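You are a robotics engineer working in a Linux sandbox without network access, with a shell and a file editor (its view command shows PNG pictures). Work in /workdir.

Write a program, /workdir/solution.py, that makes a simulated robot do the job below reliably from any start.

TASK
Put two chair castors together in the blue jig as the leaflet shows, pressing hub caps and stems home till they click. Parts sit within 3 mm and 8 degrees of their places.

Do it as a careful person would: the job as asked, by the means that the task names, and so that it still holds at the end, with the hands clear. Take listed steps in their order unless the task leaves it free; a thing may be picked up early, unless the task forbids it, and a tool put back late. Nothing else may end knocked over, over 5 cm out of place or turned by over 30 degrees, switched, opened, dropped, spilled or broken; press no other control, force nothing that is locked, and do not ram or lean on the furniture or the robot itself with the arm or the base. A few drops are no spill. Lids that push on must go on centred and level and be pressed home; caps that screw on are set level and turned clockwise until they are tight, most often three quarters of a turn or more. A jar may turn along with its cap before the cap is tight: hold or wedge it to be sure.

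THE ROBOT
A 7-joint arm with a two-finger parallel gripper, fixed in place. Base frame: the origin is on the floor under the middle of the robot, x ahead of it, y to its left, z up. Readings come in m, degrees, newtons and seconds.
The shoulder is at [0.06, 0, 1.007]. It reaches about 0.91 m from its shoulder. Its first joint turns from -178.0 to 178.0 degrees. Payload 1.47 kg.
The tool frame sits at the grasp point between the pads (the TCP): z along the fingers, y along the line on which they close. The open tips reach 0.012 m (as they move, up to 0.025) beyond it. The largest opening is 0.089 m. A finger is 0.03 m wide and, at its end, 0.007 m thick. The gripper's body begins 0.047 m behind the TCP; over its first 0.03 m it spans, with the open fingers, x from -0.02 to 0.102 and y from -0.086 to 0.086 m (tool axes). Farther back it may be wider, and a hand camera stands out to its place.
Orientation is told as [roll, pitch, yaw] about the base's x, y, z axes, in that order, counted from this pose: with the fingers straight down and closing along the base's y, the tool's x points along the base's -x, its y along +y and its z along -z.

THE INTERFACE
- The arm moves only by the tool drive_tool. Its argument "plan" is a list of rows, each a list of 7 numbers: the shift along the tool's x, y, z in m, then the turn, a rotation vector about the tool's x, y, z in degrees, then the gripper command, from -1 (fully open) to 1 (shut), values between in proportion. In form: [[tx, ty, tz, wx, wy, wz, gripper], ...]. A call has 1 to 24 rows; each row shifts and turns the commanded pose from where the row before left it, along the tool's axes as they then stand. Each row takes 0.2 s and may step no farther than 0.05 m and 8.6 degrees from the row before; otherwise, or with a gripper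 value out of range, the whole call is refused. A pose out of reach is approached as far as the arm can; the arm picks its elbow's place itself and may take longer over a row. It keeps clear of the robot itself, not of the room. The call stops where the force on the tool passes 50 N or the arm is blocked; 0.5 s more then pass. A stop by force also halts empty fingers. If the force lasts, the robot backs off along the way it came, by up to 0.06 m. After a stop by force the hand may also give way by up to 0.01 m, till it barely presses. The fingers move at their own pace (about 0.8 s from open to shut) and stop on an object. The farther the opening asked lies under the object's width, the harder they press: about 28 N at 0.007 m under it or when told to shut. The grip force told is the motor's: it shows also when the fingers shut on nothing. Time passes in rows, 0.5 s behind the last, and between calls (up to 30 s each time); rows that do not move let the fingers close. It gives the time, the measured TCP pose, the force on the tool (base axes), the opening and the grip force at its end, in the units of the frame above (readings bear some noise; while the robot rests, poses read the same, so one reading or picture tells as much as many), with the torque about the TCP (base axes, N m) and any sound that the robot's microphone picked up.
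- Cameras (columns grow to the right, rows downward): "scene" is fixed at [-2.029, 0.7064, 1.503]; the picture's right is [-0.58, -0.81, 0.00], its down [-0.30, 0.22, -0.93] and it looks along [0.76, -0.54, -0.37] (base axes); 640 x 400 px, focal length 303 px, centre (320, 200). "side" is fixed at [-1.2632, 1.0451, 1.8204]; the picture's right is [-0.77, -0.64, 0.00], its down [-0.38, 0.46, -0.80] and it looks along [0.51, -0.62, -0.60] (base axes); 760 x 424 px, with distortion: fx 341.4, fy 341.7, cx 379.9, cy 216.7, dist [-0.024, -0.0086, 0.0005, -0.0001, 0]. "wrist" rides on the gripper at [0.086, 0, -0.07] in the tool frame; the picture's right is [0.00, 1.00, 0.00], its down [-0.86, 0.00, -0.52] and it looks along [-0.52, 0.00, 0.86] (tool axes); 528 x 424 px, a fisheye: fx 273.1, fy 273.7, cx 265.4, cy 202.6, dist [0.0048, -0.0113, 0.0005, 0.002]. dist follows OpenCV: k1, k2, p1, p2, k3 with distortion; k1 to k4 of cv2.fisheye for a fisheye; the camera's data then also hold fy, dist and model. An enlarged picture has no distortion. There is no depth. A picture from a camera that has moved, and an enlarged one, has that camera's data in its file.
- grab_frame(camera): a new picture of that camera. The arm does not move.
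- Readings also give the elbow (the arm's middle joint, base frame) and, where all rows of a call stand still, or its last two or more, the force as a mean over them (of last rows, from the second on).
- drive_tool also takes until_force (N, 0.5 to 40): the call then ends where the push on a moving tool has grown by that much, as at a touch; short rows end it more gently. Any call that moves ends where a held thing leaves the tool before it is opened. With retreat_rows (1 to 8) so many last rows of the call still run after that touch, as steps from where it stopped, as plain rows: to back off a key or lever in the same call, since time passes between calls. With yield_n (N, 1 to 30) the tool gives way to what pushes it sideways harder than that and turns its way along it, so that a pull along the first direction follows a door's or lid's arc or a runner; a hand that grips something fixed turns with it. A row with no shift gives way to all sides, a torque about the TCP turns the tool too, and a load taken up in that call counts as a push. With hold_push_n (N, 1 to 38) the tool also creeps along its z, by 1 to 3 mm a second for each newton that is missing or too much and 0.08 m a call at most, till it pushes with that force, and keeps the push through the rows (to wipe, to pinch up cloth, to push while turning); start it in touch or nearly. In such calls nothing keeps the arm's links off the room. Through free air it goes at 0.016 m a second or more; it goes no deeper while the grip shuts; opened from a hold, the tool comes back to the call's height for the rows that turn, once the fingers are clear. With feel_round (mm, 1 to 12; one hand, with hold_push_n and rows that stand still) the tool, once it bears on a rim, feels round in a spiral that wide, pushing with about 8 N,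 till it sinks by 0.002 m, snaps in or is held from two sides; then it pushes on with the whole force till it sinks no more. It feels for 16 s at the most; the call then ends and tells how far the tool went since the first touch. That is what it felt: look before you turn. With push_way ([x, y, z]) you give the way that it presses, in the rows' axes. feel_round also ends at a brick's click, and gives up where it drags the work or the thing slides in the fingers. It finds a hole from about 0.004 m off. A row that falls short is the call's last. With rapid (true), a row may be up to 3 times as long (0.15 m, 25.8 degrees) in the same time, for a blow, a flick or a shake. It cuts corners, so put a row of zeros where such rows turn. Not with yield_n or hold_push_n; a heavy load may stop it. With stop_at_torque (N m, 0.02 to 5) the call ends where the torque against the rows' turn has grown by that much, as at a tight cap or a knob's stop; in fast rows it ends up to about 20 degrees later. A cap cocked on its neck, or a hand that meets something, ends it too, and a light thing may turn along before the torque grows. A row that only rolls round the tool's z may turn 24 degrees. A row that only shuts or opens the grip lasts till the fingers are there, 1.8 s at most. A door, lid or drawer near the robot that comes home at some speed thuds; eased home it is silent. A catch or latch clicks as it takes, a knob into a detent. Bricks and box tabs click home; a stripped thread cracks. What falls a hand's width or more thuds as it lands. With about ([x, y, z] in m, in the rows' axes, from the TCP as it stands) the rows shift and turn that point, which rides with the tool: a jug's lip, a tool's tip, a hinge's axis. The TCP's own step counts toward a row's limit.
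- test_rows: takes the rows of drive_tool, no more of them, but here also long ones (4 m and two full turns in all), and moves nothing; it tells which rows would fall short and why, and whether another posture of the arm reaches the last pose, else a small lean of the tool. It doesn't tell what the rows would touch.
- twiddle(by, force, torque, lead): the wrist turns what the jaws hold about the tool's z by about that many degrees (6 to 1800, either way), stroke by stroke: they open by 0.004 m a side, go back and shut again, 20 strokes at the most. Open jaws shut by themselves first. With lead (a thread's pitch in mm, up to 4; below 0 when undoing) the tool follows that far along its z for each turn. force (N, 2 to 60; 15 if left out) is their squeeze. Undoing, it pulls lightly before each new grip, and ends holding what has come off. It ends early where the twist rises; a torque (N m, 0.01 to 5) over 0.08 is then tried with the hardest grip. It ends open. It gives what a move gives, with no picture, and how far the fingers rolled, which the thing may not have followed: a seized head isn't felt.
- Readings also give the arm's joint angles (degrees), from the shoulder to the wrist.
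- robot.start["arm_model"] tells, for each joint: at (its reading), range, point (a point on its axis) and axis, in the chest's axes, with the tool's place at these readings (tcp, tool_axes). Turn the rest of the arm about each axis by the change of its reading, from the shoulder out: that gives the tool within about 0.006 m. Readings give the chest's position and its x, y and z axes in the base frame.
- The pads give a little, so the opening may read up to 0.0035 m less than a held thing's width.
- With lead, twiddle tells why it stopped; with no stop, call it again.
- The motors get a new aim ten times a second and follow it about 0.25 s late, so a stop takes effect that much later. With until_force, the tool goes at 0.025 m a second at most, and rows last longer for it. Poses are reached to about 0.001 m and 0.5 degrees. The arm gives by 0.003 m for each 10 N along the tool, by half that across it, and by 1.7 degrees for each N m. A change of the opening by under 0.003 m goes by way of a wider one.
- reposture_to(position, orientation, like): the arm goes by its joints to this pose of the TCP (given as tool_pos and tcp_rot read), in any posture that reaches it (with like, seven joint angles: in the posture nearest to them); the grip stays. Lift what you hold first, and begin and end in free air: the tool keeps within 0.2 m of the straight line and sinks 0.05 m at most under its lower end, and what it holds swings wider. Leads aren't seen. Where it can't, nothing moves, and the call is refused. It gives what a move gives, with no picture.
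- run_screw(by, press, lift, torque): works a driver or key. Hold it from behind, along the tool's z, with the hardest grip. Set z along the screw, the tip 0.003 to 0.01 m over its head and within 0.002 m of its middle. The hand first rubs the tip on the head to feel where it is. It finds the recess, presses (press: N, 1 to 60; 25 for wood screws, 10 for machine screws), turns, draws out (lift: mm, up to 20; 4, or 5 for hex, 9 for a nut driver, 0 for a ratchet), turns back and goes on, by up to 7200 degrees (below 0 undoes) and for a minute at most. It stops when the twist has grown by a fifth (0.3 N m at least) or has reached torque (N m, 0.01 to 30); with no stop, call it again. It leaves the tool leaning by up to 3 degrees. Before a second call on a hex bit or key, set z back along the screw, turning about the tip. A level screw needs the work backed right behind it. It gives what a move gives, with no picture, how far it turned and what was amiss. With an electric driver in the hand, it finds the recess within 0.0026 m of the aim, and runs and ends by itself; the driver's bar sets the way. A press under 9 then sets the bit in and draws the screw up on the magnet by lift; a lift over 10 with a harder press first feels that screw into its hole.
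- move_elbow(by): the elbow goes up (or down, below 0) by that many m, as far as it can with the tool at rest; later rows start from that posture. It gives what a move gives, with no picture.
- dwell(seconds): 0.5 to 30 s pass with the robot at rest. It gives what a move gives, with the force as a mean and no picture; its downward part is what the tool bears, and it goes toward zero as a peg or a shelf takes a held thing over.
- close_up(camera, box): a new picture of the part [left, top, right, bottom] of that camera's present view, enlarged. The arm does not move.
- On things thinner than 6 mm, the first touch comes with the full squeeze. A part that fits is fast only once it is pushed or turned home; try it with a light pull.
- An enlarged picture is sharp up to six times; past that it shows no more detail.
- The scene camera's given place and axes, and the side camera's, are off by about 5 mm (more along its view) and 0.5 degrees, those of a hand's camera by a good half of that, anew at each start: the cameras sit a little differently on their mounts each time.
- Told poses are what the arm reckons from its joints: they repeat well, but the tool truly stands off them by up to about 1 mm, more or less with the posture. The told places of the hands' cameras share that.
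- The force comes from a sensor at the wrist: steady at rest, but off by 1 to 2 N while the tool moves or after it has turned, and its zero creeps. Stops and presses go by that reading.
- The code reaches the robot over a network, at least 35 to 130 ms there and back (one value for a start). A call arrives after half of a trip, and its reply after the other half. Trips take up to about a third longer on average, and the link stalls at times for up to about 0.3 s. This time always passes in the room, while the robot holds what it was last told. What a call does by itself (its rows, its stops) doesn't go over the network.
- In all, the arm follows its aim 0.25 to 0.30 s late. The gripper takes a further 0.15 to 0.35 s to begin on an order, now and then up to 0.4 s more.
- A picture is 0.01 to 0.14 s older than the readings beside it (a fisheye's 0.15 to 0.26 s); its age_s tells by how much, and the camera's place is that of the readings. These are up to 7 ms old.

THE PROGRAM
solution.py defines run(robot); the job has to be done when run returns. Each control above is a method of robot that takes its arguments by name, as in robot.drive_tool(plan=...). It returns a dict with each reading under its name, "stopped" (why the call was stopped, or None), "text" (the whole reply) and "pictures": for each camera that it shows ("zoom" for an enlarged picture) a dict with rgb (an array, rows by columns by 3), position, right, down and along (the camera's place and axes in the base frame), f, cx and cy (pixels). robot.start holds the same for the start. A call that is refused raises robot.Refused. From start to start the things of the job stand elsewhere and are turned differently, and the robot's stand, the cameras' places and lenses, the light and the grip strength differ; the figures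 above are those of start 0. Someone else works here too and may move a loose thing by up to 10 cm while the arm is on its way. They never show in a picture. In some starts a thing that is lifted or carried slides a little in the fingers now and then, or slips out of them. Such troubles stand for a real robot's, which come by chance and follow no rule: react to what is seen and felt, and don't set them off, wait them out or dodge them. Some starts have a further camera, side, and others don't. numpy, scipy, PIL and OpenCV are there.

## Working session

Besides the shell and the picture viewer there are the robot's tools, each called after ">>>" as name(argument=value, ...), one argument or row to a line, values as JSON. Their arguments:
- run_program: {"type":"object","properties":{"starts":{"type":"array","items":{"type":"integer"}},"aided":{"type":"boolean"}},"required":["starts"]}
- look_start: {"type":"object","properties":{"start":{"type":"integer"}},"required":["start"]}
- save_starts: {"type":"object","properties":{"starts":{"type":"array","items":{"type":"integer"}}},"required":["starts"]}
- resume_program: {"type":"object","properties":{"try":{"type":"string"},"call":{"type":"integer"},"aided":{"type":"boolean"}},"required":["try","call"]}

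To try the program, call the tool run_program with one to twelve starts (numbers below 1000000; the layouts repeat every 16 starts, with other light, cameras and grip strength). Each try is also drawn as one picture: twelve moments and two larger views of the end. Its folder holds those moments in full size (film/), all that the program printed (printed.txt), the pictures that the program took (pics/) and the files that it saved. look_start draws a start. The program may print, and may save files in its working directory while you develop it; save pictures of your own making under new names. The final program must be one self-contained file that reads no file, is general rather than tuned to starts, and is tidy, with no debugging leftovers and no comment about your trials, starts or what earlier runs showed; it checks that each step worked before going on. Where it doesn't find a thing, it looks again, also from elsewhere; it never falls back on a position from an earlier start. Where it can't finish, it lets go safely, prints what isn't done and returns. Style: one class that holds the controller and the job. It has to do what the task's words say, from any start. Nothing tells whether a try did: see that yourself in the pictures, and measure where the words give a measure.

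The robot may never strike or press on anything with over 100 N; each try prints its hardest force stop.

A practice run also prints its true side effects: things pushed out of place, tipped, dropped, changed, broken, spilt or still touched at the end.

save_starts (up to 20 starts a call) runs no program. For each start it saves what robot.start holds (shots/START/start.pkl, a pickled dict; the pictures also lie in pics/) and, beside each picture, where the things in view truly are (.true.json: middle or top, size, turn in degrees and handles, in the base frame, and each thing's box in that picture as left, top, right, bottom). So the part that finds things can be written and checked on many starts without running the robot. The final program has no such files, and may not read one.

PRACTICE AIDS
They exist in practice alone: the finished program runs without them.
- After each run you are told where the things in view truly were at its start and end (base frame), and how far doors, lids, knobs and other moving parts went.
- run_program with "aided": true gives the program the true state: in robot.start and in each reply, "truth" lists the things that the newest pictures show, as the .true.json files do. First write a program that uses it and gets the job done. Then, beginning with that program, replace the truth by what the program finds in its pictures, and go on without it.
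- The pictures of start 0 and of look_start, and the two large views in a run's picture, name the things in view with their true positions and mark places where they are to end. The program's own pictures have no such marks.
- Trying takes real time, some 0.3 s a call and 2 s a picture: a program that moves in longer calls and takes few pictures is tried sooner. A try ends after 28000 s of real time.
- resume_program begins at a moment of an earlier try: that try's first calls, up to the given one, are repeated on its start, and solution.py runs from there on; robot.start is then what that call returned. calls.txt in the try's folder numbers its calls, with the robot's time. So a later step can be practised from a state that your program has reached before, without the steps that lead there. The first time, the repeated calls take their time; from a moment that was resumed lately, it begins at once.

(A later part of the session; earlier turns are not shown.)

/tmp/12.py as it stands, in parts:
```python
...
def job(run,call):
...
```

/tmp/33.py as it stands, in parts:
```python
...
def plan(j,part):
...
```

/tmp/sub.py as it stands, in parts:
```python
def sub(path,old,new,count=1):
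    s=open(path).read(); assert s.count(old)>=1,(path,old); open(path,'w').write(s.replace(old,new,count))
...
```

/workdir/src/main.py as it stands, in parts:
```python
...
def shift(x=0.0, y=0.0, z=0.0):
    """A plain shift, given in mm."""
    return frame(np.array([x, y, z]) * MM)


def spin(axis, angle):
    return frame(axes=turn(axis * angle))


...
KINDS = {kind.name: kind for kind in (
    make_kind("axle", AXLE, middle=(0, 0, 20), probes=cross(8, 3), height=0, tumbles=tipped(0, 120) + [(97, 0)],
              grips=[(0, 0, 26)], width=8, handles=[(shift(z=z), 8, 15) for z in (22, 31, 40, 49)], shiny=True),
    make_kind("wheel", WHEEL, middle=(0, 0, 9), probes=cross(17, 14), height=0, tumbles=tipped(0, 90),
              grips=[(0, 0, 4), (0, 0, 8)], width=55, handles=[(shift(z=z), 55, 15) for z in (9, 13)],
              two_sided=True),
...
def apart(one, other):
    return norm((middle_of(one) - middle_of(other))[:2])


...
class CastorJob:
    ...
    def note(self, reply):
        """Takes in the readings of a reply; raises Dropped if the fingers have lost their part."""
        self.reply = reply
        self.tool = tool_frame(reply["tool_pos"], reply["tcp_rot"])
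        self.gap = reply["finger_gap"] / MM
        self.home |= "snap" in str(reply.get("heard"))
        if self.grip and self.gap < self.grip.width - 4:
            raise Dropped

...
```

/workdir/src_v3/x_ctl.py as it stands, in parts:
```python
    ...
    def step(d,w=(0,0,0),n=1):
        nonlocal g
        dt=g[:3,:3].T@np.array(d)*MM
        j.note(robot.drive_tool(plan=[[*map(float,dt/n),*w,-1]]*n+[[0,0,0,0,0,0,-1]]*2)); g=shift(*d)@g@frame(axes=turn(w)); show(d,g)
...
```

```bash
cd /workdir && sed -n 1180,1545p src/main.py
```

```text
            if pose[2, 2] > -0.55 or abs(pose[2, 1]) > 0.7:
                continue
            hand, ups = corners(PALM + fingers(width)), UPS.query(leans[:, 2] @ pose[:3, :3].T @ part.pose[:3, :3])[1]
            for across, depth in product((-11, -7, -3, 0, 3, 7, 11), (8, 5, 3, 1.5)):
                tool = pose @ shift(across, 0, depth - finger_tip(width))
                held = inv(tool) @ part.pose
                if carry(tool, hand)[:, 2].min() < self.table:
                    continue
                falls = ((carry(held, kind.middle) - hand) @ leans[:, 2].T).max(0) - kind.heights[ups]
                costs = slants[ups] + strains + np.maximum(falls / MM - 2, 0)
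                merit = -costs.min() - 20 * abs(pose[2, 1]) - 14 / depth - 0.1 * abs(across)
                options += [SimpleNamespace(merit=merit - 0.6 * (12 - margin), kind=kind, held=held, width=width,
                                            opening=width + margin, lean=leans[costs.argmin()]) for margin in (12, 6)]
        best, best_merit = None, -np.inf
        for grip in sorted(options, key=lambda grip: -grip.merit):
            if grip.merit + 5 < best_merit:
                break
            if distance(fingers(grip.width + 1), carry(grip.held, kind.points[::3])).min() < 0:
                continue
            rating = self.rate_hand(part.pose @ inv(grip.held), [grip.width, grip.opening], around)
            if rating > -60 and grip.merit + rating > best_merit:
                best, best_merit = grip, grip.merit + rating
        return best

    # ------------------------------------------------------------ handling

    def set_gap(self, gap):
        self.command = grip_command(gap)
        self.note(self.robot.drive_tool(plan=[[0.0] * 6 + [self.command]]))

    def underside(self, tool):
        """The height of the lowest point of the hand and of what it holds."""
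        hand = carry(tool, corners(PALM + fingers(18) + fingers(self.gap)))[:, 2].min()
        return min(hand, lowest(self.grip.kind, tool @ self.grip.held)) if self.grip else hand

    def relief(self):
        """A map of how high things stand round the jig, in its frame and widened by a margin.
        Beyond the area where the parts were laid out, anything may be tall."""
        x, y = np.meshgrid(*[np.arange(-150, 151) * CELL] * 2)
        beside = (x < self.area[0, 0] - 0.06) | (x > self.area[1, 0] + 0.06)
        beyond = np.maximum(0.16 * beside, np.clip(2 * (y - self.area[1, 1] - 0.055), 0, 0.27))
        points, heights = carry(inv(self.jig), np.vstack([self.obstacles(), self.clutter])), np.full(x.shape, -1.0)
        cells = np.clip(np.round(points[:, :2] / CELL).astype(int) + 150, 0, 300)
        np.maximum.at(heights, (cells[:, 1], cells[:, 0]), points[:, 2])
        heights = cv2.dilate(heights, cv2.getStructuringElement(cv2.MORPH_ELLIPSE, (7, 7)))
        return np.float32(np.maximum(heights, beyond - JIG_HEIGHT * MM))

    def safe_height(self, tool, relief):
        """The lowest that the TCP may pass at a pose. A held part is carried low, lest it fall far."""
        hand = np.vstack([PALM_POINTS, outline_points(fingers(self.gap) + fingers(44.4 * (1 - self.command)), 8)])
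        loads = [(hand, 7)] + ([(carry(self.grip.held, self.grip.kind.points), self.grip.room)] if self.grip else [])
        rises = [] if self.grip else [self.table + 0.088 - self.underside(tool)]
        for points, margin in loads:
            points = carry(inv(self.jig) @ tool, points)
            rises.append((sample(relief, points[:, :2] / CELL + 150) + margin * MM - points[:, 2]).max())
        return tool[2, 3] + max(rises)

    def hovering(self, tool):
        """A tool pose, raised if need be till it clears all that stands there."""
        return frame(Z * max(0, self.safe_height(tool, self.relief()) - tool[2, 3])) @ tool

    def route(self, goal):
        """Poses that lead up as far as the way needs, and over a goal."""
        start, end, relief = self.coordinates(self.tool), self.coordinates(goal), self.relief()
        way = np.linspace(start, end, 2 + int(norm(end[:2] - start[:2]) / 0.01 + norm(end[3:] - start[3:]) / 5))
        needed = np.maximum.accumulate([self.safe_height(tool_frame(*np.split(at, 2)), relief) for at in way])
        top, height, stops = max(needed[-1], start[2], end[2]), -np.inf, []
        for at, need in zip(way, np.r_[needed[1:], top]):
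            if need > height:
                stops += [(at, height)] if stops else []
                height = max(needed[needed < need + 0.015].max(), start[2])
                height = height if self.grip and height < top - 0.012 else top
                stops.append((at, height))
        return [tool_frame(np.r_[at[:2], z], at[3:]) for at, z in [*stops, (end, height)]]

    def travel(self, goal, settle=0):
        """Goes up, over and down to a pose; higher than planned if it meets something on the way."""
        speed, rise = 0.1 if self.grip else 0.2, 0
        for pose in self.route(goal):
            while self.move(shift(z=rise) @ pose, speed) and rise < 100:
                rise += 50
                self.move(shift(z=50) @ self.tool, speed=0.05)
        self.raise_elbow()
        self.move(goal, speed, settle)

    def above(self, tool):
        """A clear pose from which the fingers come down to a tool pose within their own planes."""
        up = Z - tool[2, 1] * tool[:3, 1]
        return self.hovering(frame(up / up[2] * (self.hovering(tool) - tool)[2, 3]) @ tool)

    def feel_table(self):
        """Brings the finger tips just over the table by touch, so that they get hold of a thin edge.
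        Tells whether it was the table that they met."""
        self.move(shift(z=-6) @ self.tool, speed=0.005, until_force=2.5)
        met = carry(self.tool, corners(fingers(self.gap)))[:, 2].min()
        self.move(shift(z=1.2) @ self.tool, speed=0.005)
        return met < self.table + 3 * MM

    def take(self, part, grip):
        """Grips and lifts a part; tells whether that worked."""
        self.last_place = middle_of(part)
        self.command = grip_command(80)
        self.travel(self.above(part.pose @ inv(grip.held)), settle=2)
        if self.confirm(part, self.zoom(middle_of(part), 0.055)) < 0.3:
            return False
        tool = part.pose @ inv(grip.held)
        self.set_gap(grip.opening)
        self.move(frame(unit(self.above(tool)[:3, 3] - tool[:3, 3]) * 40 * MM) @ tool, speed=0.1)
        self.move(tool, speed=0.025, until_force=5)
        low = self.is_thin(part) and carry(tool, corners(fingers(grip.width)))[:, 2].min() < self.table + 2.5 * MM
        if norm((self.tool - tool)[:3, 3]) < 4.5 * MM and (not low or self.feel_table()):
            self.set_gap(0)
            if part.kind.name == "stem" and self.gap > grip.width + 3:  # the fingers have caught its cradle
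                self.set_gap(grip.opening)
                self.move(frame(-part.pose[:3, 1] * 1.6 * MM) @ self.tool, speed=0.01)
                self.set_gap(0)
        if abs(self.gap - grip.width) > 3:
            self.blocked.append(tool)
            self.set_gap(grip.opening)
            self.move(self.above(self.tool), speed=0.1)
            return False
        grip.held = frame((inv(self.tool) @ tool)[:3, 3] * [1, 0, 1]) @ grip.held
        grip.room = 12  # mm to keep free under the part
        self.grip, self.home = grip, False
        self.forget(part)
        self.move(shift(z=12) @ self.tool, speed=0.04)
        return True

    def release(self):
        """Opens the fingers a little and draws them up, or first back if the part is to topple their way."""
        self.grip = None
        self.set_gap(self.gap + 7)
        if angle_between(self.tool[:3, 2], -Z) > 55:
            self.move(self.tool @ shift(z=-75), speed=0.05)
        self.move(self.above(self.tool), speed=0.08)

    def lay_down(self, lean=None):
        """Sets the held part down on a free place, with the tool's axes leaning as given, or as they do now."""
        grip, kind, around = self.grip, self.grip.kind, np.vstack([self.obstacles(), self.clutter])
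        lean = self.tool[:3, :3] if lean is None else lean

        def tool_at(spot, yaw):
            tool = frame(axes=turn(Z * yaw) @ lean)
            tool = frame(spot - carry(tool @ grip.held, kind.middle)) @ tool
            return frame(Z * (self.table + 1 * MM - self.underside(tool))) @ tool

        def merit(tool):
            """Minds the next grip too: on the part lying flat, or still tipped, best with its top across the arm."""
            pose = tool @ grip.held
            flat = frame(pose[:3, 3], turn(Z * (heading(pose[:3, 1]) - 90)))
            again = self.rate_hand(hand_on(kind, flat, kind.grips[-1], -90, 0), [kind.width + 12], around)
            return (self.rate_hand(tool, [grip.width, grip.opening], around) + (not kind.round) * max(again, -10)
                    - 3 * abs(pose[:2, 2] @ unit((tool[:3, 3] - self.shoulder)[:2])))

        tool = max((tool_at(spot, yaw) for spot in self.free_spots() for yaw in range(0, 360, 20)), key=merit)
        self.last_place = carry(tool @ grip.held, kind.middle)
        self.travel(self.hovering(tool))
        if not self.move(shift(z=10) @ tool, speed=0.025, until_force=4):
            self.move(shift(z=-1) @ tool, speed=0.015, until_force=4)
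        self.release()

    def check_hold(self):
        """Measures how the part has slid and swung in the fingers.

        One picture tells a small part's distance poorly, so only a large one may count as shifted sideways."""
        grip, solids, large = self.grip, self.grip.kind.solids, self.grip.width > 40
        pose, screens = self.tool @ grip.held, self.screens()
        view = self.zoom(carry(pose, grip.kind.middle), 0.05)
        pads = frame((self.tool @ shift(z=finger_tip(self.gap) - 5))[:3, 3], turn(Z * (heading(self.tool[:3, 1]) - 90)))

        def moved(pose, step):
            return pads @ nudged(np.eye(4), step) @ inv(pads) @ pose

        fits = []
        for swing in (0, 12, -12, 24, -24):
            guess = moved(pose, np.r_[0, 0, 0, Y * swing])
            guess = search(view, solids, [guess], 0.012, screens, (Z, 0.3 * large * pads[:3, 0]))
            step, (quality,) = fit_edges([(view, solids, screens, lambda s: moved(guess, s))],
                                         [2 * large, 0.4, 2, 0.5, 1, 1], (10, 8, 6, 4, 3, 2))
            fits.append((quality - 0.1 * bool(swing), moved(guess, step)))
            if quality > 0.6:
                break
        quality, pose = best_of(fits)
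        if quality > 0.4:
            grip.held = inv(self.tool) @ pose

    def aligned(self, seat):
        """The tool pose that puts the held part on a seat."""
        grip, axes = self.grip, self.grip.end[:3, :3] @ self.grip.held[:3, :3]
        swing = Rotation.align_vectors(seat[:3, grip.kind.axes].T, axes[:, grip.kind.axes].T)[0]
        return frame(seat[:3, 3], swing.as_matrix() @ axes) @ inv(grip.held)

    def still_to_go(self, step, seat):
        """How far (mm) the held part stands out of a seat."""
        return (self.tool - self.aligned(seat))[:3, 3] @ step.out / MM

    def insert(self, step):
        """Brings the held part over its pocket or axle, or before its socket, and feels it in."""
        for aside in np.array([(0, 0), (0, 0), (2, 0), (-2, 0), (0, 2), (0, -2)]) @ step.across * MM:
            seat = frame(aside) @ step.pose
            before = frame(step.out * (step.depth + 5) * MM) @ seat
            self.travel(self.hovering(self.aligned(before)), settle=2)
            self.check_hold()
            self.move(shift(z=8) @ self.aligned(before), speed=0.08)
            self.move(self.aligned(before), speed=0.02, until_force=5)
            goal = self.aligned(seat)
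            if not step.sideways:
                goal = self.release_pose(step.kind, goal, step.floor)
            touched = self.move(goal, speed=0.01, until_force=6)
            if touched and not step.sideways and not self.home and self.still_to_go(step, seat) > step.depth - 6:
                self.check_hold()
            astray = norm(step.across @ (self.tool - goal)[:3, 3]) > 4 * MM
            if self.home or not astray and self.still_to_go(step, seat) < step.depth - min(4, 0.55 * step.depth):
                if step.sideways:
                    self.press(-step.out)
                return True
            self.move(frame(step.out * 8 * MM) @ self.tool, speed=0.03)
        return False

    def press(self, way):
        """Presses on from a pose in touch until the part clicks, or stands a firm push."""
        idle = self.force_along(way)
        for _ in range(5):
            if self.home:
                break
            stopped = self.move(frame(way * 3 * MM) @ self.tool, speed=0.01, until_force=30)
            self.home |= stopped or idle - self.force_along(way) > 30

    def force_along(self, way):
        return np.array(self.reply["wrist_force"]) @ way

    def press_home(self, step, proud):
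        """Presses on a cap's top or a stem's tail with the shut finger tips, in one stroke through the click."""
        def pose(tilt):
            point, across = (shift(y=-28, z=-7), -15) if step.sideways else (shift(z=12), 12 * bool(tilt))
            hand = spin(Z, -90) @ spin(Y, tilt) @ frame(axes=DOWN) @ shift(across, 0, -finger_tip(0))
            return step.pose @ point @ hand

        tool = pose(next((tilt for tilt in (0, 6, 12) if self.spare_reach(shift(z=60) @ pose(tilt)) > 0.01), 18))
        self.set_gap(0)
        self.travel(frame(step.out * (proud + 12) * MM) @ tool)
        self.move(frame(-step.out * 3.5 * MM) @ tool, speed=0.01, until_force=12)
        self.press(-step.out)
        self.move(frame(step.out * 5 * MM) @ self.tool, speed=0.03)

    def proud(self, step):
        """How far (mm) a step's part stands out of its seat, or None if it is not seen there from either side."""
        kind = step.kind
        for aside in (0, 50):
            view, screens = self.look_down(middle_of(step), 0.19, 0.055, aside), self.screens(but=step)
            for out in range(0, step.depth, 2) if step.clicks else [0]:
                guess = frame(step.out * out * MM) @ step.pose
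                pose, quality = refine(view, kind.solids, guess, [2, 2, 2, 1, 1, 2], screens, (10, 8, 6, 4, 3, 2))
                merit = (quality + likeness(view, kind, pose, 1.5, screens)) / 2
                if merit > 0.55 and norm((pose - guess)[:3, 3]) < 3 * MM and turned(kind, pose, guess) < 5:
                    return (pose - step.pose)[:3, 3] @ step.out / MM
        return None

    def finish(self, step):
        """Presses a cap or stem home if it has not clicked yet; tells whether a step's part is then in place."""
        for _ in range(3):
            proud = self.proud(step)
            if proud is None or self.home or not step.clicks:
                return proud is not None and proud < 3
            self.press_home(step, proud)
        raise Stuck(f"the {step.kind.name} would not click home")

    # ------------------------------------------------------------ the job

    def prepare(self):
        self.find_jig()
        self.calibrate()
        self.grey = np.median(log_colour(self.wide_view(), 1.0)[HAND_PATCH], axis=(0, 1))
        self.last_place = self.jig[:3, 3]
        self.steps = [make_step(self.jig, station, *row) for row in LEAFLET for station in range(len(STATIONS))]
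        self.survey()

    def try_step(self, step):
        """One try at a step; tells whether its part is then in place."""
        part = self.locate(step.kind)
        if part is None:
            return False
        if norm(middle_of(part) - middle_of(step)) < 3 * MM and turned(step.kind, part.pose, step.pose) < 5:
            self.forget(part)
            return self.home or not step.clicks or self.finish(step)
        around = self.surroundings(part)
        grip = self.choose_grip(part, step, around)
        if grip is None:
            grip = self.choose_turn(part, step, around)
            if grip is None:
                part.merit = -1
            elif self.take(part, grip):
                step.ups.append(grip.lean[2] @ grip.held[:3, :3])
                self.lay_down(grip.lean)
            return False
        if not self.take(part, grip):
            return False
        if not self.insert(step):
            self.lay_down()
            return False
        self.release()
        return self.finish(step)

    def recover(self):
        """After a slip: sets down what still hangs in the fingers, and checks what the jig now holds."""
        grip = self.grip
        while self.grip:
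            self.grip, self.last_place = None, carry(self.tool @ grip.held, grip.kind.middle)
            self.note(self.robot.dwell(seconds=1.0))
            if self.gap > 2.5:
                self.grip, grip.width, grip.room = grip, 6, 45
                with suppress(Dropped):
                    self.lay_down()
        for station in range(len(STATIONS)):
            done, due = ([step for step in steps if step.station == station] for steps in (self.fitted, self.due))
            if not due or norm((self.last_place - middle_of(due[0]))[:2]) > 0.1:
                continue
            self.home = False
            if due[0].kind is grip.kind and self.finish(due[0]):
                due[0].done = True
            elif len(done) == 1:
                done[0].done = self.proud(done[0]) is not None

    def advance(self, step):
        """Has one more go at a step, and deals with a slip on the way."""
        step.tries += 1
        if step.tries > MOST_TRIES:
            raise Stuck(f"the {step.kind.name} could not be fitted")
        try:
            step.done = self.try_step(step)
        except Dropped:
            self.recover()

    def stand_clear(self):
        """Sets down whatever is held, opens the fingers and lifts the hand away."""
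        with suppress(Dropped):
            if self.grip:
                self.lay_down()
        self.grip = None
        self.move(shift(z=40) @ self.hovering(self.tool), speed=0.1)
        self.set_gap(OPEN)

    def work(self):
        """Does the job, and tells what is not done. A castor that is stuck doesn't hold up the other."""
        try:
            self.prepare()
        except (Stuck, self.robot.Refused) as trouble:
            print(f"Not done: neither castor is put together, as {trouble}.")
            return
        while self.due:
            step = self.due[0]
            try:
                self.advance(step)
            except (Stuck, self.robot.Refused) as trouble:
                self.troubles[step.station] = trouble
                self.stand_clear()
        self.stand_clear()
        for station, trouble in self.troubles.items():
            lacking = ", ".join(step.kind.name for step in self.steps if step.station == station and not step.done)
            print(f"Not done: castor {station + 1} still lacks {lacking}, as {trouble}.")
        if not self.troubles:
            print("Both castors are put together, with caps and stems clicked home.")


def run(robot):
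    CastorJob(robot).work()
```

```bash
cd /workdir && cat /tmp/sub.py; cat /tmp/33.py; cat /tmp/L.sh; ls; ls runs | tail -14; grep -h -i "left" runs/04[01]_*/log.txt | head -120
```

```text
def sub(path,old,new,count=1):
    s=open(path).read(); assert s.count(old)>=1,(path,old); open(path,'w').write(s.replace(old,new,count))
A='/workdir/src/a_lib.py'; B='/workdir/src/b_spot.py'; M='/workdir/src/b_models.py'; J='/workdir/src/d_job1.py'; C='/workdir/src/c_job0.py'; D='/workdir/src/x_dev.py'

def between(path,a,b,new):
    s=open(path).read(); i=s.index(a); j=s.index(b,i); open(path,'w').write(s[:i]+new+s[j:])
F='/workdir/src/main.py'
exec(open('/tmp/12.py').read().split("if __name__")[0])
cv2.setNumThreads(1)
def plan(j,part):
    k=part.kind
    g=j.choose_turn(part,SimpleNamespace(ups=[]),j.surroundings(part))
    if g is None: print('None'); return
    tool=part.pose@inv(g.held); up=g.lean[2]@g.held[:3,:3]
    j.grip=g; j.gap=g.width; out=[]
    j.travel=lambda t,*a,**k: None; j.release=lambda: None
    def mv(t,**k): out.append(t); return {'stopped':1}
    j.move=mv; j.forget(part); j.lay_down(g.lean); t=shift(z=-10)@out[0]
    around=np.vstack([j.obstacles(),j.clutter])
    print(k.name,'tilt %.0f'%angle_between(part.pose[:3,2],Z),'merit %.0f'%g.merit,'w',g.width,'pick %.0f (%+.0f) rate %.0f bend %.0f'%(angle_between(tool[:3,2],-Z),np.degrees(np.arcsin(tool[2,0])),j.rate_hand(tool,[g.width,g.opening],j.surroundings(part)),j.wrist_bend(tool)),
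      '| up',up*10,'raw %.0f unrest %.0f'%(angle_between(up,Z),k.unrest[UPS.query(up)[1]]),'| lay %.0f (%+.0f) rate %.0f bend %.0f fall %.0f'%(angle_between(t[:3,2],-Z),np.degrees(np.arcsin(t[2,0])),j.rate_hand(t,[g.width,g.opening],around),j.wrist_bend(t),(lowest(k,t@g.held)-j.table)/MM),flush=True)
    j.grip=None
if __name__=='__main__':
  for run,calls in eval(sys.argv[1]):
    for call in calls:
        j,d=job(run,call); E=[x for x in d['kept'] if x[0]=='examine']; e=min(E[::2],key=lambda x:abs(x[6]-call)); k=KINDS[e[2]]
        part=SimpleNamespace(kind=k,pose=e[3]); j.parts=[p for p in j.parts if apart(p,part)>0.01]; j.overview=e[1]
        print(run[4:],call,end=' '); plan(j,part)
# brief log: only steps with trouble
for r in "$@"; do echo == $r; python3 - $r <<'P'
import sys,re
L=open(f'/workdir/runs/{sys.argv[1]}/log.txt').read().split('\n')
blocks=[];cur=None
for l in L:
    if re.match(r'^(axle|wheel|body|disc|cap|stem) 1 ',l): cur=[l]; blocks.append(cur)
    elif cur is not None: cur.append(l)
    elif '!' in l or l.startswith('survey') and len(l.split('[')[0].split())!=15: print(l)
for b in blocks:
    t='\n'.join(b)
    if re.search(r'^\w+ 2 t|DROPPED|test drop|Traceback|  !|seek',t,re.M) or t.count('hold')>2 or 'proud None' in t:
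        out=[]
        for l in b:
            if re.match(r'  File|    [a-z~ ]|   (confirm|press|at |take True|real)',l) and '!' not in l or not l: continue
            if l.startswith('   hold') and float(l.split('q ')[1].split()[0])>0.55 and max(abs(float(x)) for x in re.findall(r'-?\d+\.\d*',l.split(' q')[0]))<2: continue
            l=re.sub(r'\s+',' ',l); l=re.sub(r'(\d)\.\d?(?=[ \]])',r'\1',l); l=re.sub(r'(left \S+ of \S+) \[.*?\]',r'\1',l); l=re.sub(r'(proud \S+) \[.*?\]',r'\1',l); l=re.sub(r' open 12| merit| call \d+','',l)
            out.append(('\n' if l[0]!=' ' else ';')+l[:110])
        print(''.join(out)[:3800],end='')
print()
P
done
dev
mk.sh
mkr.sh
pics
runs
shots
solution.py
src
src_old
src_v2
src_v3
start0
038_start245
039_start245
040_start260
040_start261
040_start262
040_start263
040_start264
040_start265
041_start266
041_start267
041_start268
041_start269
041_start270
041_start271
   left 0.3 of 4 [0.2, -0.3, 1.2]
   left 0.4 of 4 [0.2, -0.1, 1.3]
   left -0.4 of 54 [0.0, -0.2, -0.2]
   left 34.8 of 54 [-0.2, 0.1, -0.5]
   left 34.8 of 54 [-0.2, 0.1, -0.5]
   left 6.2 of 36 [-0.5, 0.2, -0.2]
   left 6.5 of 36 [0.4, 0.1, 0.0]
   left 10.0 of 30 [0.0, -0.1, 0.7]
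   left 10.0 of 30 [0.0, -0.1, 0.7]
   left 0.9 of 30 [-0.6, -0.4, 1.7]
   left 5.1 of 25 [0.1, -0.2, -0.4]
   left 4.7 of 25 [-0.4, 0.2, -0.3]
   left 1.9 of 7 [0.2, 0.0, 0.1]
   left 2.2 of 7 [0.1, 0.4, -0.3]
   left 0.3 of 18 [-1.4, -0.6, 0.3]
   left 0.1 of 18 [-0.5, -0.7, -0.4]
   left 0.4 of 4 [0.2, 0.0, -0.6]
   left 0.6 of 4 [-0.3, 0.0, -0.1]
   left 0.3 of 54 [0.0, 0.1, -0.1]
   left -0.4 of 54 [0.0, -0.1, -0.4]
   left 6.6 of 36 [0.1, -0.1, -0.5]
   left 5.5 of 36 [0.1, 0.3, -0.3]
   left 8.4 of 30 [0.0, -0.4, 1.2]
   left 8.4 of 30 [0.0, -0.4, 1.2]
   left 5.9 of 30 [0.2, -0.2, -0.2]
   left 4.5 of 25 [0.5, 0.1, -0.1]
   left 5.5 of 25 [-0.2, 0.4, -0.3]
   left 1.4 of 7 [0.3, 0.3, 1.0]
   left 1.6 of 7 [0.1, 0.0, 0.0]
   left 0.5 of 18 [-0.7, -0.9, 0.0]
   left 0.2 of 18 [-0.2, -0.9, 0.1]
   left -0.0 of 4 [-0.2, -0.1, 0.3]
   left 0.8 of 4 [-0.6, 0.8, -0.4]
   left -0.1 of 54 [0.1, 0.4, -0.2]
      ! 141 stopped in row 12: the held thing left the tool; the commanded pose is thud 
   left -0.2 of 54 [-0.3, -0.2, 0.4]
   left 6.7 of 36 [0.0, 0.5, -0.2]
   left 6.5 of 36 [-0.1, 0.0, -0.4]
   left 7.2 of 30 [-0.1, -0.3, 0.0]
   left 9.0 of 30 [-0.1, 0.0, -0.1]
   left 5.2 of 25 [0.0, 0.0, -0.5]
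   left 5.7 of 25 [0.0, 0.1, -0.3]
   left 1.9 of 7 [-0.1, 0.1, 0.6]
   left 2.1 of 7 [0.0, 0.2, 0.5]
   left 0.2 of 18 [-0.5, -0.8, 0.5]
   left 0.1 of 18 [-0.5, -0.7, -0.5]
   left -0.2 of 4 [-0.3, -0.1, 0.3]
   left -0.0 of 4 [-0.4, -0.1, -0.5]
   left 0.8 of 54 [-0.3, 0.6, 0.0]
   left 1.0 of 54 [0.3, 0.2, -0.7]
   left 6.3 of 36 [0.6, -0.4, -0.6]
   left 6.3 of 36 [0.1, 0.2, -0.1]
   left 4.8 of 30 [0.1, 0.0, 0.0]
   left 6.8 of 30 [0.2, 0.4, 0.3]
   left 4.7 of 25 [-0.4, -0.1, 0.2]
   left 4.7 of 25 [-0.3, -0.2, -0.3]
   left 2.2 of 7 [0.3, 0.0, 0.0]
   left 2.0 of 7 [-0.1, 0.2, 0.7]
   left 0.7 of 18 [-0.6, -0.2, -0.1]
   left 1.4 of 18 [0.5, -0.4, -0.2]
   left 0.4 of 4 [0.1, -0.2, 0.1]
   left 0.3 of 4 [0.0, 0.4, -0.9]
   left 0.3 of 54 [-0.5, -0.2, -0.5]
   left 0.3 of 54 [0.1, 0.2, 0.1]
   left 0.2 of 36 [-0.3, -0.3, 0.1]
   left 7.2 of 36 [-0.3, 0.2, -0.4]
   left 5.2 of 30 [0.0, 0.3, 0.1]
   left 6.1 of 30 [0.7, -0.3, 0.1]
   left 5.6 of 25 [-0.3, 0.5, -0.2]
   left 5.3 of 25 [-0.8, 0.0, -0.3]
   left 1.5 of 7 [0.1, 0.1, -0.1]
   left 2.6 of 7 [-0.3, 0.8, 0.1]
   left 0.4 of 18 [0.1, -0.9, 0.1]
   left -0.3 of 18 [-0.9, -0.6, -0.6]
   left 0.4 of 4 [0.2, 0.4, -0.2]
   left 0.4 of 4 [-0.5, 1.3, -0.7]
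   left 0.1 of 54 [0.0, -0.3, -0.1]
   left 0.4 of 54 [-0.2, 0.4, -0.4]
   left 6.3 of 36 [-0.4, -0.1, -0.3]
   left 6.2 of 36 [-0.2, 0.3, -0.5]
   left 0.3 of 30 [0.4, 0.0, -0.3]
   left 7.2 of 30 [0.2, -0.4, 0.3]
   left 4.6 of 25 [-0.3, -0.2, -0.4]
   left 4.9 of 25 [0.1, 0.0, -0.2]
   left 1.7 of 7 [0.0, -0.1, 0.2]
   left 1.2 of 7 [0.1, 0.0, 2.0]
   left -0.5 of 18 [-0.9, -0.8, 0.2]
   left 0.6 of 18 [0.0, -0.5, -0.8]
   left 7.6 of 4 [0.4, 0.1, -0.7]
   left 7.6 of 4 [0.4, 0.1, -0.7]
   left 8.3 of 4 [0.1, -0.1, 0.6]
   left 8.3 of 4 [0.1, -0.1, 0.6]
   left 8.2 of 4 [-0.1, -0.1, 0.9]
   left 8.2 of 4 [-0.1, -0.1, 0.9]
   left 4.5 of 4 [-0.4, 0.3, 0.6]
   left 4.3 of 4 [-0.4, 0.3, 0.6]
   left 8.4 of 4 [0.2, -0.2, 0.7]
   left 8.4 of 4 [0.2, -0.2, 0.7]
   left 8.1 of 4 [0.1, -0.3, 0.3]
   left 8.3 of 4 [0.1, -0.3, 0.3]
   left 0.1 of 4 [-0.1, -0.2, 0.2]
   left 0.7 of 4 [0.3, 1.0, 1.5]
   left 0.6 of 54 [-0.4, -0.1, 0.7]
   left 0.2 of 54 [0.2, 0.4, -0.2]
   left 7.5 of 36 [0.4, 1.0, 1.9]
   left 7.1 of 36 [-1.9, -0.2, 3.3]
   left 8.0 of 30 [-1.3, -0.2, 3.1]
   left 0.2 of 30 [0.1, -0.1, 0.9]
   left 5.9 of 25 [0.1, 0.2, -0.2]
   left 5.8 of 25 [-0.1, -0.1, 0.0]
   left 2.4 of 7 [0.1, 0.1, 1.4]
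   left 0.3 of 18 [-1.2, -0.6, 0.8]
   left 0.2 of 18 [-2.0, -0.3, 0.8]
   left 2.0 of 4 [-1.6, 0.6, 2.6]
   left 2.3 of 4 [-0.9, -1.1, 1.8]
   left 3.8 of 4 [-0.1, -1.0, 5.1]
   left 2.7 of 4 [-0.1, -0.9, 0.5]
   left 2.7 of 4 [-0.1, -0.9, 0.5]
   left 2.3 of 4 [-0.1, -0.5, -0.2]
   left 2.3 of 4 [-0.1, -0.5, -0.2]
```

```bash
cd /workdir && python3 - <<'P'
exec(open('/tmp/sub.py').read())
sub(F,"min(4, 0.55 * step.depth)","min(4, 0.35 * step.depth)")
sub(F,"[(0, 0), (0, 0), (2, 0), (-2, 0), (0, 2), (0, -2)]","[(0, 0), (0, 0), (0, -2), (2, 0), (-2, 0), (0, 2)]")
P
cp src/main.py /tmp/main_before_handles.py; cat /tmp/12.py | head -40; bash /tmp/L.sh 041_start267 | cut -c1-900 | head -40; cat mk.sh mkr.sh
```

```text
exec(open('/tmp/v.py').read())
import glob
def job(run,call):
    d=pickle.load(open(f'/workdir/runs/{run}/log.pkl','rb')); st=[s for s in d['states'] if s[0]<=call][-1]
    j=CastorJob(SimpleNamespace(start=pickle.load(open('/workdir/shots/%d/start.pkl'%(int(run.split('start')[1])%16),'rb'))))
    n,j.jig,j.mount,j.grey,parts,fitted=st; j.table=j.jig[2,3]-0.016; j.yaw=heading(j.jig[:3,0])-90
    P=lambda L:[SimpleNamespace(kind=KINDS[x[0]],pose=x[1],merit=1,done=True) for x in L]
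    j.parts=P(parts); j.steps=P(fitted); j.stands=P(d['states'][0][4])
    looks=[k[1] for k in d['kept'] if k[0]=='look'][:8]
    j.clutter=np.vstack([np.empty((0,3))]+[off_colour(v,j.table,j.grey) for v in looks])
    sp=carry(inv(j.jig),[*carry(j.jig,corners(JIG[:1])),*map(middle_of,j.stands)]); j.area=np.array([sp.min(0)[:2],sp.max(0)[:2]])
    return j,d
if __name__=='__main__':
  k=KINDS['body']
  near=UPS.query(UPS.data,25)[1]; h=-((k.points-k.middle)@UPS.data.T).min(0); rest=near[np.arange(UPS.n),h[near].argmin(1)]
  for _ in range(6): rest=rest[rest]
  for r in np.unique(rest): print('rest',UPS.data[r]*10,'tilt %.0f h %.1f share %.2f'%(angle_between(UPS.data[r],Z),h[r]/MM,np.mean(rest==r)))
  for run,calls in (('021_start2',[291]),('021_start11',[273,303]),('021_start7',[565]),('021_start9',[120,150])):
    for call in calls:
        j,d=job(run,call); E=[x for x in d['kept'] if x[0]=='examine']; e=min(E[::2],key=lambda x:abs(x[6]-call)); k=KINDS[e[2]]
        part=SimpleNamespace(kind=k,pose=e[3]); j.parts=[p for p in j.parts if apart(p,part)>0.01]; j.overview=e[1]; t=time.time()
        g=j.choose_turn(part,j.surroundings(part))
        if g is None: print(run,k.name,'None'); continue
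        up=g.lean[2]@g.held[:3,:3]
        print(run,k.name,'tilt %.0f'%angle_between(e[3][:3,2],Z),'merit %.1f'%g.merit,'w',g.width,g.opening,'hand %.0f bend %.0f'%(angle_between(g.tool[:3,2],-Z),j.wrist_bend(g.tool)),'up',up*10,'raw %.0f unrest %.0f'%(angle_between(up,Z),k.unrest[UPS.query(up)[1]]),'lean %.0f'%angle_between(g.lean[:,2],-Z),'%.1fs'%(time.time()-t))
== 041_start267

axle 1 t=71; grip 10 tilt 0; left 2 of 4; left 2 of 4; left 3 of 4; left 2 of 4; left 2 of 4; left 2 of 4; left 2 of 4; left 0 of 4; proud 0 m 0.84
axle 1 t=160; grip 5 tilt 9; test drop 0.00 [31, 31, 64, 64, 31]
axle 2 t=185
axle 3 t=194; examine axle [-136 58 -4 ] 0.56>0.68 tilt 98 low 0.0; seek axle found 54s; grip None; turn -45 tilt 2 lay 63 up [ -0 -54 84]; take False gap 20.3
axle 4 t=284; examine axle [-136 58 -4] 0.68>0.71 tilt 97 low 0.0; grip None; turn -43 tilt 1 lay 63 up [ -0 -54 84]; take False gap 14.5
axle 5 t=339; examine axle [-136 58 -4] 0.71>0.67 tilt 97 low 0.0; grip None; turn -42 tilt 1 lay 63 up [ -0 -54 84]; take False gap 13.6
axle 6 t=396; examine axle [-136 58 -4] 0.67>0.70 tilt 97 low 0.0; grip None; turn -43 tilt 1 lay 63 up [ -0 -54 84]; take False gap 14.5
axle 7 t=450; examine axle [-136 58 -4] 0.70>0.67 tilt 98 low 0.0; grip None; turn -42 tilt 2 lay 63 up [ -0 -54 84]; take False gap 14.5
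axle 8 t=501; examine axle [-136 57 -4] 0.67>0.73 tilt 98 low 0.0; grip None; turn -43 tilt 2 lay 63 up [ -0 -54 84]; take False gap 13.6
axle 9 t=554; examine axle [-136 58 -4] 0.73>0.72 tilt 98 low 0.0; grip None; turn -45 tilt 2 lay 63 up [ 0 -54 84]; take False gap 20.0
axle 10 t=608; examine axle [-137 57 -4] 0.72>0.67 tilt 97 low 0.0; grip None; turn -45 tilt 1 lay 63 up [ -0 -54 84]; take False gap 19.7
axle 11 t=662; examine axle [-136 58 -4] 0.67>0.71 tilt 98 low 0.0; grip None; turn -31 tilt 44 lay 39 up [ 8 -28 96]; take False gap 13.6
axle 12 t=713; examine axle [-137 57 -4] 0.71>0.68 tilt 97 low 0.0; grip None; turn -45 tilt 1 lay 63 up [ -0 -54 84]; take False gap 20.3
axle 13 t=764
disc 1 t=865; grip 3 tilt 0; test drop 0.42 [25, 25, 48, 48, 62, 62, 62]; proud None m 0.06
disc 2 t=909; grip 3 tilt 0; left 6 of 30; proud 1 m 0.93
cap 1 t=1009; grip 10 tilt 0; test drop 1.02 [43, 43, 53, 53, 82, 82, 82]; proud None m 0.13
cap 2 t=1048; grip 9 tilt 0; left 10 of 7; left 10 of 7; left 11 of 7; left 10 of 7; left 11 of 7; left 11 of 7; left 10 of 7; left 10 of 7; left 10 of 7; left 10 of 7; left 10 of 7; left 10 of 7; laid down [ 200 -120 -9]
cap 3 t=1139; seek cap found 10s; grip 10 tilt 0; left 12 of 7; left 12 of 7; left 12 of 7; left 12 of 7; left 12 of 7; left 12 of 7; left 12 of 7; left 12 of 7; left 12 of 7; left 12 of 7; left 12 of 7; left 12 of 7; laid down [ 200 -120 -8]
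cap 4 t=1234; examine cap [ 200 -121 -16 ] 0.84>0.93 tilt 0 low 0.0; seek cap found 15s; grip 10 tilt 0; left 11 of 7; left 11 of 7; left 11 of 7; left 11 of 7; left 11 of 7; left 11 of 7; left 11 of 7; left 11 of 7; left 11 of 7; left 11 of 7; left 11 of 7; left 11 of 7; laid down [ 200 -120 -8]
cap 5 t=1334; seek cap found 10s; grip 10 tilt 0; left 12 of 7; left 12 of 7; left 12 of 7; left 12 of 7; left 12 of 7; left 12 of 7; left 12 of 7; left 12 of 7; left 12 of 7; left 12 of 7; left 12 of 7; left 12 of 7; laid down [ 200 -120 -9]
cap 6 t=1425; examine cap [ 201 -120 -16 ] 0.84>0.93 tilt 0 low 0.0; seek cap found 15s; grip 10 tilt 0; left 11 of 7; left 11 of 7; left 11 of 7; left 11 of 7; left 11 of 7; left 11 of 7; left 11 of 7; left 11 of 7; left 11 of 7; left 11 of 7; left 11 of 7; left 11 of 7; laid down [ 240 -120 -8]
cap 7 t=1526; examine cap [ 240 -119 -16 ] 0.78>0.93 tilt 0 low 0.0; seek cap found 15s; grip 10 tilt 0; left 12 of 7; left 12 of 7; left 12 of 7; left 12 of 7; left 12 of 7; left 12 of 7; left 11 of 7; left 11 of 7; left 11 of 7; left 11 of 7; left 12 of 7; left 12 of 7; laid down [ 240 -120 -8]
cap 8 t=1626; examine cap [ 241 -119 -16 ] 0.79>0.93 tilt 0 low 0.0; seek cap found 15s; grip 10 tilt 0; left 11 of 7; left 11 of 7; left 11 of 7; left 11 of 7; left 11 of 7; left 11 of 7; left 11 of 7; left 11 of 7; left 11 of 7; left 11 of 7; left 11 of 7; left 11 of 7; laid down [ 200 -120 -8]
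cap 9 t=1728; seek cap found 10s; grip 10 tilt 0; left 11 of 7; left 11 of 7; left 11 of 7; left 11 of 7; left 11 of 7; left 11 of 7; left 11 of 7; left 11 of 7; left 11 of 7; left 11 of 7; left 11 of 7; left 11 of 7; laid down [ 240 -120 -9]
cap 10 t=1822; examine cap [ 241 -120 -16 ] 0.75>0.92 tilt 0 low 0.0; seek cap found 15s; grip 10 tilt 0; left 11 of 7; left 11 of 7; left 11 of 7; left 11 of 7; left 11 of 7; left 11 of 7; left 11 of 7; left 11 of 7; left 11 of 7; left 11 of 7; left 11 of 7; left 11 of 7; laid down [ 240 -120 -9]
cap 11 t=1925; examine cap [ 241 -119 -16 ] 0.76>0.93 tilt 0 low 0.0; seek cap found 15s; grip 10 tilt 0; left 11 of 7; left 11 of 7; left 11 of 7; left 11 of 7; left 11 of 7; left 11 of 7; left 11 of 7; left 11 of 7; left 11 of 7; left 11 of 7; left 11 of 7; left 11 of 7; laid down [ 200 -120 -9]
cap 12 t=2026; seek cap found 10s; grip 10 tilt 0; left 11 of 7; left 11 of 7; left 11 of 7; left 11 of 7; left 12 of 7; left 12 of 7; left 12 of 7; left 12 of 7; left 11 of 7; left 11 of 7; left 12 of 7; left 12 of 7; laid down [ 200 -120 -8]
cap 13 t=2117
real 2222 cpu 363 rss 471
cd /workdir/src; cat main.py x_dev.py > ../solution.py; echo "DROP=${1:-0}; SEED=${2:-0}" >> ../solution.py; cd /tmp; python -c "exec(open('/workdir/solution.py').read())"
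# usage: mkr.sh RUN CALL "LAST_PLACE" UPTO
cd /workdir/src; cat main.py x_dev.py x_resume.py > ../solution.py; echo "DROP=0; SEED=0; RUN='$1'; CALL=$2; LASTP=$3; UPTO=$4" >> ../solution.py; cd /tmp; python -c "exec(open('/workdir/solution.py').read())"
```

```bash
cd /workdir && python3 - <<'P'
exec(open('/tmp/sub.py').read())
sub(F,"""              grips=[(0, 0, 26)], width=8, handles=[(shift(z=z), 8, 15) for z in (22, 31, 40, 49)], shiny=True),""",
"""              grips=[(0, 0, 26)], width=8, shiny=True,
              handles=[*[(shift(z=z), 8, 15) for z in (22, 31, 40, 49)], (shift(0, -11, 2) @ spin(X, 90), 4, 180)]),""")
sub(F,"self.gap < self.grip.width - 4:","self.gap < max(self.grip.width - 4, 1):")
P
bash mk.sh; cat /tmp/v.py | head; grep -n "^axle\|^disc\|^cap" runs/041_start267/log.txt | head; cd /tmp; OMP_NUM_THREADS=1 OPENBLAS_NUM_THREADS=1 python /tmp/33.py "[('041_start267',[160,200,230])]"; cat /workdir/src/x_resume.py; grep -n "turn" /workdir/src/x_dev.py
```

```text
exec(open('/workdir/dev/env.py').read())
def kept(run): return pickle.load(open(f'/workdir/runs/{run}/log.pkl','rb'))['kept']
2:axle 1 t=71 call 42
24:axle 1 t=160 call 111
31:axle 2 t=185 call 127
32:axle 3 t=194 call 132
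39:axle 4 t=284 call 170
45:axle 5 t=339 call 190
51:axle 6 t=396 call 210
57:axle 7 t=450 call 230
63:axle 8 t=501 call 248
69:axle 9 t=554 call 266
start267 160 
def run(robot):
    d=pickle.load(open(f'/workdir/runs/{RUN}/log.pkl','rb')); st=[s for s in d['states'] if s[0]==CALL][0]
    first=pickle.load(open('/workdir/shots/%s/start.pkl'%RUN.split('start')[1],'rb'))
    spy=Spy(robot); spy.start=first; spy.n=CALL
    j=Dev(spy); j.states=[d['states'][0]]; j.rng=np.random.default_rng(SEED); j.DROP=DROP if isinstance(DROP,dict) else dict.fromkeys(KINDS,DROP)
    j.note(robot.dwell(seconds=0.5)); j.command=grip_command(j.gap)
    n,j.jig,j.mount,j.grey,parts,fitted=st; j.table=j.jig[2,3]-0.016; j.yaw=heading(j.jig[:3,0])-90
    P=lambda L:[SimpleNamespace(kind=KINDS[x[0]],pose=x[1],merit=x[2]) for x in L]
    j.parts=P(parts); j.stands=P(d['states'][0][4])
    j.steps=[make_step(j.jig,s,*row) for row in LEAFLET for s in (0,1)]
    for s in j.steps: s.done=any(norm(s.pose-p)<1e-6 for _,p in fitted)
    looks=[k[1] for k in d['kept'] if k[0]=='look'][:8]; j.kept+=d['kept'][:0]
    xy=((-0.1, 0.01), (-0.3, 0.01), (-0.3, -0.17), (-0.1, -0.17),(0.1, -0.17), (0.3, -0.17), (0.3, 0.01), (0.1, 0.01))
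    j.tiles=[(carry(j.jig,(x,y,-0.016)),v) for (x,y),v in zip(xy,looks)]
    for v in looks: j.keep('look',v,KINDS['cap'],np.eye(4))
    j.clutter=np.vstack([off_colour(v,j.table,j.grey) for v in looks])
    sp=carry(inv(j.jig),[*carry(j.jig,corners(JIG[:1])),*map(middle_of,j.stands)]); j.area=np.array([sp.min(0)[:2],sp.max(0)[:2]])
    j.last_place=np.array(carry(j.jig,np.array(LASTP)*MM)); j.prepare=lambda: None
    j.steps=j.steps[:UPTO]; del d
    try: j.work(); print([st.tries for st in j.steps])
    except Exception as e: log(traceback.format_exc()); print('CRASHED',repr(e),[st.tries for st in j.steps])
    pickle.dump(dict(kept=j.kept,states=j.states),open('log.pkl','wb'))
19:            return r
20:        return call
22:def refine(*a,**k): LAST['refine']=r=_refine(*a,**k); return r
23:def likeness(*a,**k): LAST['like']=r=_likeness(*a,**k); return r
25:def fit_edges(*a,**k): r=_fit(*a,**k); LAST.setdefault('fits',[]).append(r[1]); LAST['fits']=LAST['fits'][-9:]; return r
28:    def rel(s,p): return carry(inv(s.jig),p)/MM
32:    def zoom(s,*a): s.seen=super().zoom(*a); return s.seen
39:        return v
41:        t=s.reply['t']; r=super().seek(kind); log('   seek',kind.name,'found' if r else 'NONE','%.0fs'%(s.reply['t']-t)); return r
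43:        q=super().confirm(part,view,*a); log('   confirm',part.kind.name,s.rel(part.pose[:3,3]),'q %.2f'%q); s.keep('confirm',view,part.kind,part.pose); return q
44:    def triangulate(s,kind,pose,views): s.views=views; return super().triangulate(kind,pose,views)
50:        return r
52:        g=super().choose_grip(part,step,around); log('   grip',g and '%.1f tilt %.0f open %d'%(g.merit,angle_between((part.pose@inv(g.held))[:3,2],-Z),g.opening-g.width)); return g
53:    def choose_turn(s,part,step,around):
54:        g=super().choose_turn(part,step,around); log('   turn',g and '%.1f tilt %.0f lay %.0f up %s'%(g.merit,angle_between((part.pose@inv(g.held))[:3,2],-Z),angle_between(g.lean[:,2],-Z),np.round(g.lean[2]@g.held[:3,:3]*100))); return g
56:        r=super().take(part,grip); log('   take',r,'gap %.1f'%s.gap); s.z0=s.tool[2,3]-0.012; return r
63:        r=super().still_to_go(step,seat); log('   left %.1f of %d'%(r,step.depth),s.reply['wrist_force']); return r
67:        r=super().proud(step); pose,q=LAST['refine']; log('   proud',r if r is None else '%.1f'%r,(inv(step.pose)@pose)[:3,3]/MM,'m %.2f'%((q+LAST['like'])/2)); s.keep('inspect',s.seen,step.kind,pose); return r
71:        return super().advance(step)
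84:        return super().insert(step)Traceback (most recent call last):
  File "/tmp/33.py", line 21, in <module>
    print(run[4:],call,end=' '); plan(j,part)
                                 ~~~~^^^^^^^^
  File "/tmp/33.py", line 11, in plan
    j.move=mv; j.forget(part); j.lay_down(g.lean); t=shift(z=-10)@out[0]
                               ~~~~~~~~~~^^^^^^^^
  File "main.py", line 1337, in lay_down
  File "main.py", line 1240, in hovering
  File "main.py", line 1231, in safe_height
AttributeError: 'types.SimpleNamespace' object has no attribute 'room'
```

```bash
cd /tmp; sed -i 's/j.grip=g; j.gap/g.room=12; j.grip=g; j.gap/' /tmp/33.py; cat > /tmp/34.py <<'P'
exec(open('/tmp/33.py').read().split("if __name__=='__main__':\n  for run")[0])
j,d=job('041_start267',160); E=[x for x in d['kept'] if x[0]=='examine']; e=min(E[::2],key=lambda x:abs(x[6]-160)); k=KINDS[e[2]]
part=SimpleNamespace(kind=k,pose=e[3]); j.parts=[p for p in j.parts if apart(p,part)>0.01]; j.overview=e[1]
print(part.pose)
plan(j,part)
H=k.handles
k.handles=H[-1:]; plan(j,part)
P
OMP_NUM_THREADS=1 OPENBLAS_NUM_THREADS=1 python /tmp/34.py
```

```text
[[-0.83  0.08 -0.56  0.25]
 [ 0.56  0.12 -0.82  0.68]
 [ 0.   -0.99 -0.14  0.74]
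 [ 0.    0.    0.    1.  ]]
axle tilt 98 merit -52 w 4 pick 12 (-8) rate 1 bend 54 | up [ 1.79 -8.96  4.06] raw 66 unrest 114 | lay 24 (+3) rate 1 bend 27 fall 1
axle tilt 98 merit -52 w 4 pick 12 (-8) rate 1 bend 54 | up [ 1.79 -8.96  4.06] raw 66 unrest 114 | lay 24 (+3) rate 1 bend 27 fall 1
```

>>> save_starts(
  starts=[267],
)

```text
shots/267: start.pkl, pics/000_scene.true.json, pics/000_wrist.true.json, pics/000_side.true.json
```

```bash
cd /workdir && bash mkr.sh 041_start267 170 "(-136,58,-4)" 4
```

```text
(no output)
```

>>> resume_program(
  try="041_start267",
  call=170,
)

```text
start 267: the program ran to its end; ended at 564 s after 163 calls; force stops 0; side effects: none; picture: runs/043_start267/film.png
truly, at the start (base frame, m): castor axle middle [0.252, 0.701, 0.759], turned -82.0 degrees; grey castor wheel middle [0.057, 0.543, 0.739], turned -44.0 degrees; grey castor wheel middle [0.006, 0.631, 0.739], turned -39.0 degrees; castor body middle [0.149, 0.666, 0.757], turned -53.0 degrees; castor axle middle [0.303, 0.255, 0.759], turned -120.0 degrees; grey castor wheel middle [0.395, 0.348, 0.739], turned 51.0 degrees; grey castor wheel middle [0.405, 0.219, 0.739], turned 124.0 degrees; castor body middle [0.48, 0.406, 0.757], turned -47.0 degrees; brake disc middle [0.198, 0.35, 0.752], turned -46.0 degrees; hub cap middle [0.305, 0.39, 0.736], turned 88.0 degrees; hub cap middle [0.334, 0.187, 0.736], turned -123.0 degrees; castor stem middle [0.24, 0.33, 0.758], turned -46.0 degrees; cable box middle [0.544, 0.266, 0.739], turned -45.0 degrees; stylus box middle [0.453, 0.174, 0.738], turned -45.0 degrees; earphone case middle [0.578, 0.197, 0.739], turned -45.0 degrees; body rest middle [0.483, 0.41, 0.745], turned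 -47.0 degrees
truly, at the end (base frame, m): castor axle middle [0.346, 0.515, 0.771], turned -42.0 degrees; grey castor wheel middle [0.057, 0.543, 0.739], turned -44.0 degrees; grey castor wheel middle [0.006, 0.631, 0.739], turned -39.0 degrees; castor body middle [0.149, 0.666, 0.757], turned -53.0 degrees; brake disc middle [0.112, 0.439, 0.752], turned -46.0 degrees; castor axle middle [0.261, 0.6, 0.771], turned -119.0 degrees; grey castor wheel middle [0.26, 0.601, 0.755], turned 52.0 degrees; grey castor wheel middle [0.346, 0.515, 0.755], turned 34.0 degrees; castor body middle [0.48, 0.406, 0.757], turned -47.0 degrees; brake disc middle [0.198, 0.35, 0.752], turned -46.0 degrees; hub cap middle [0.305, 0.39, 0.736], turned 88.0 degrees; hub cap middle [0.334, 0.187, 0.736], turned -123.0 degrees; castor stem middle [0.24, 0.33, 0.758], turned -46.0 degrees; castor parts board middle [0.167, 0.405, 0.743], turned -46.0 degrees; body rest middle [0.483, 0.41, 0.745], turned -47.0 degrees; leaflet middle [0.454, 0.691, 0.863], turned -46.0 degrees
truly, parts that move: kit box right front ear turns from 90 (shut) to 0 (open) degrees: -0 at the start, -0 to -0 on the way, -0 at the end
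Both castors are put together, with caps and stems clicked home.
[0, 3, 1, 1]
```

```bash
cd /workdir && bash /tmp/L.sh 043_start267 | cut -c1-600; cp src/main.py src_v3/main_043.py; cp src/main.py solution.py; awk 'length>120' solution.py; grep -n "open(\|pickle\|print(" solution.py; python -m pyflakes solution.py 2>&1 | head
```

```text
== 043_start267

axle 1 t=285; examine axle [-136 57 -4] 0.68>0.63 tilt 97 low 0.0; grip None; turn -51 tilt 7 lay 24 up [ 0 -91 41]; laid down [ -80 -100 2]
axle 2 t=347; examine axle [-58 -94 -4] 0.66>0.69 tilt 98 low 0.0; seek axle found 19s; grip None; turn -16 tilt 18 lay 63 up [ -0 -29 96]; laid down [ -80 -100 7]
axle 3 t=409; seek axle found 14s; grip 10 tilt 0; left -0 of 4; proud 0 m 0.88
1528:            print(f"Not done: neither castor is put together, as {trouble}.")
1540:            print(f"Not done: castor {station + 1} still lacks {lacking}, as {trouble}.")
1542:            print("Both castors are put together, with caps and stems clicked home.")
python3.13: No module named pyflakes
```

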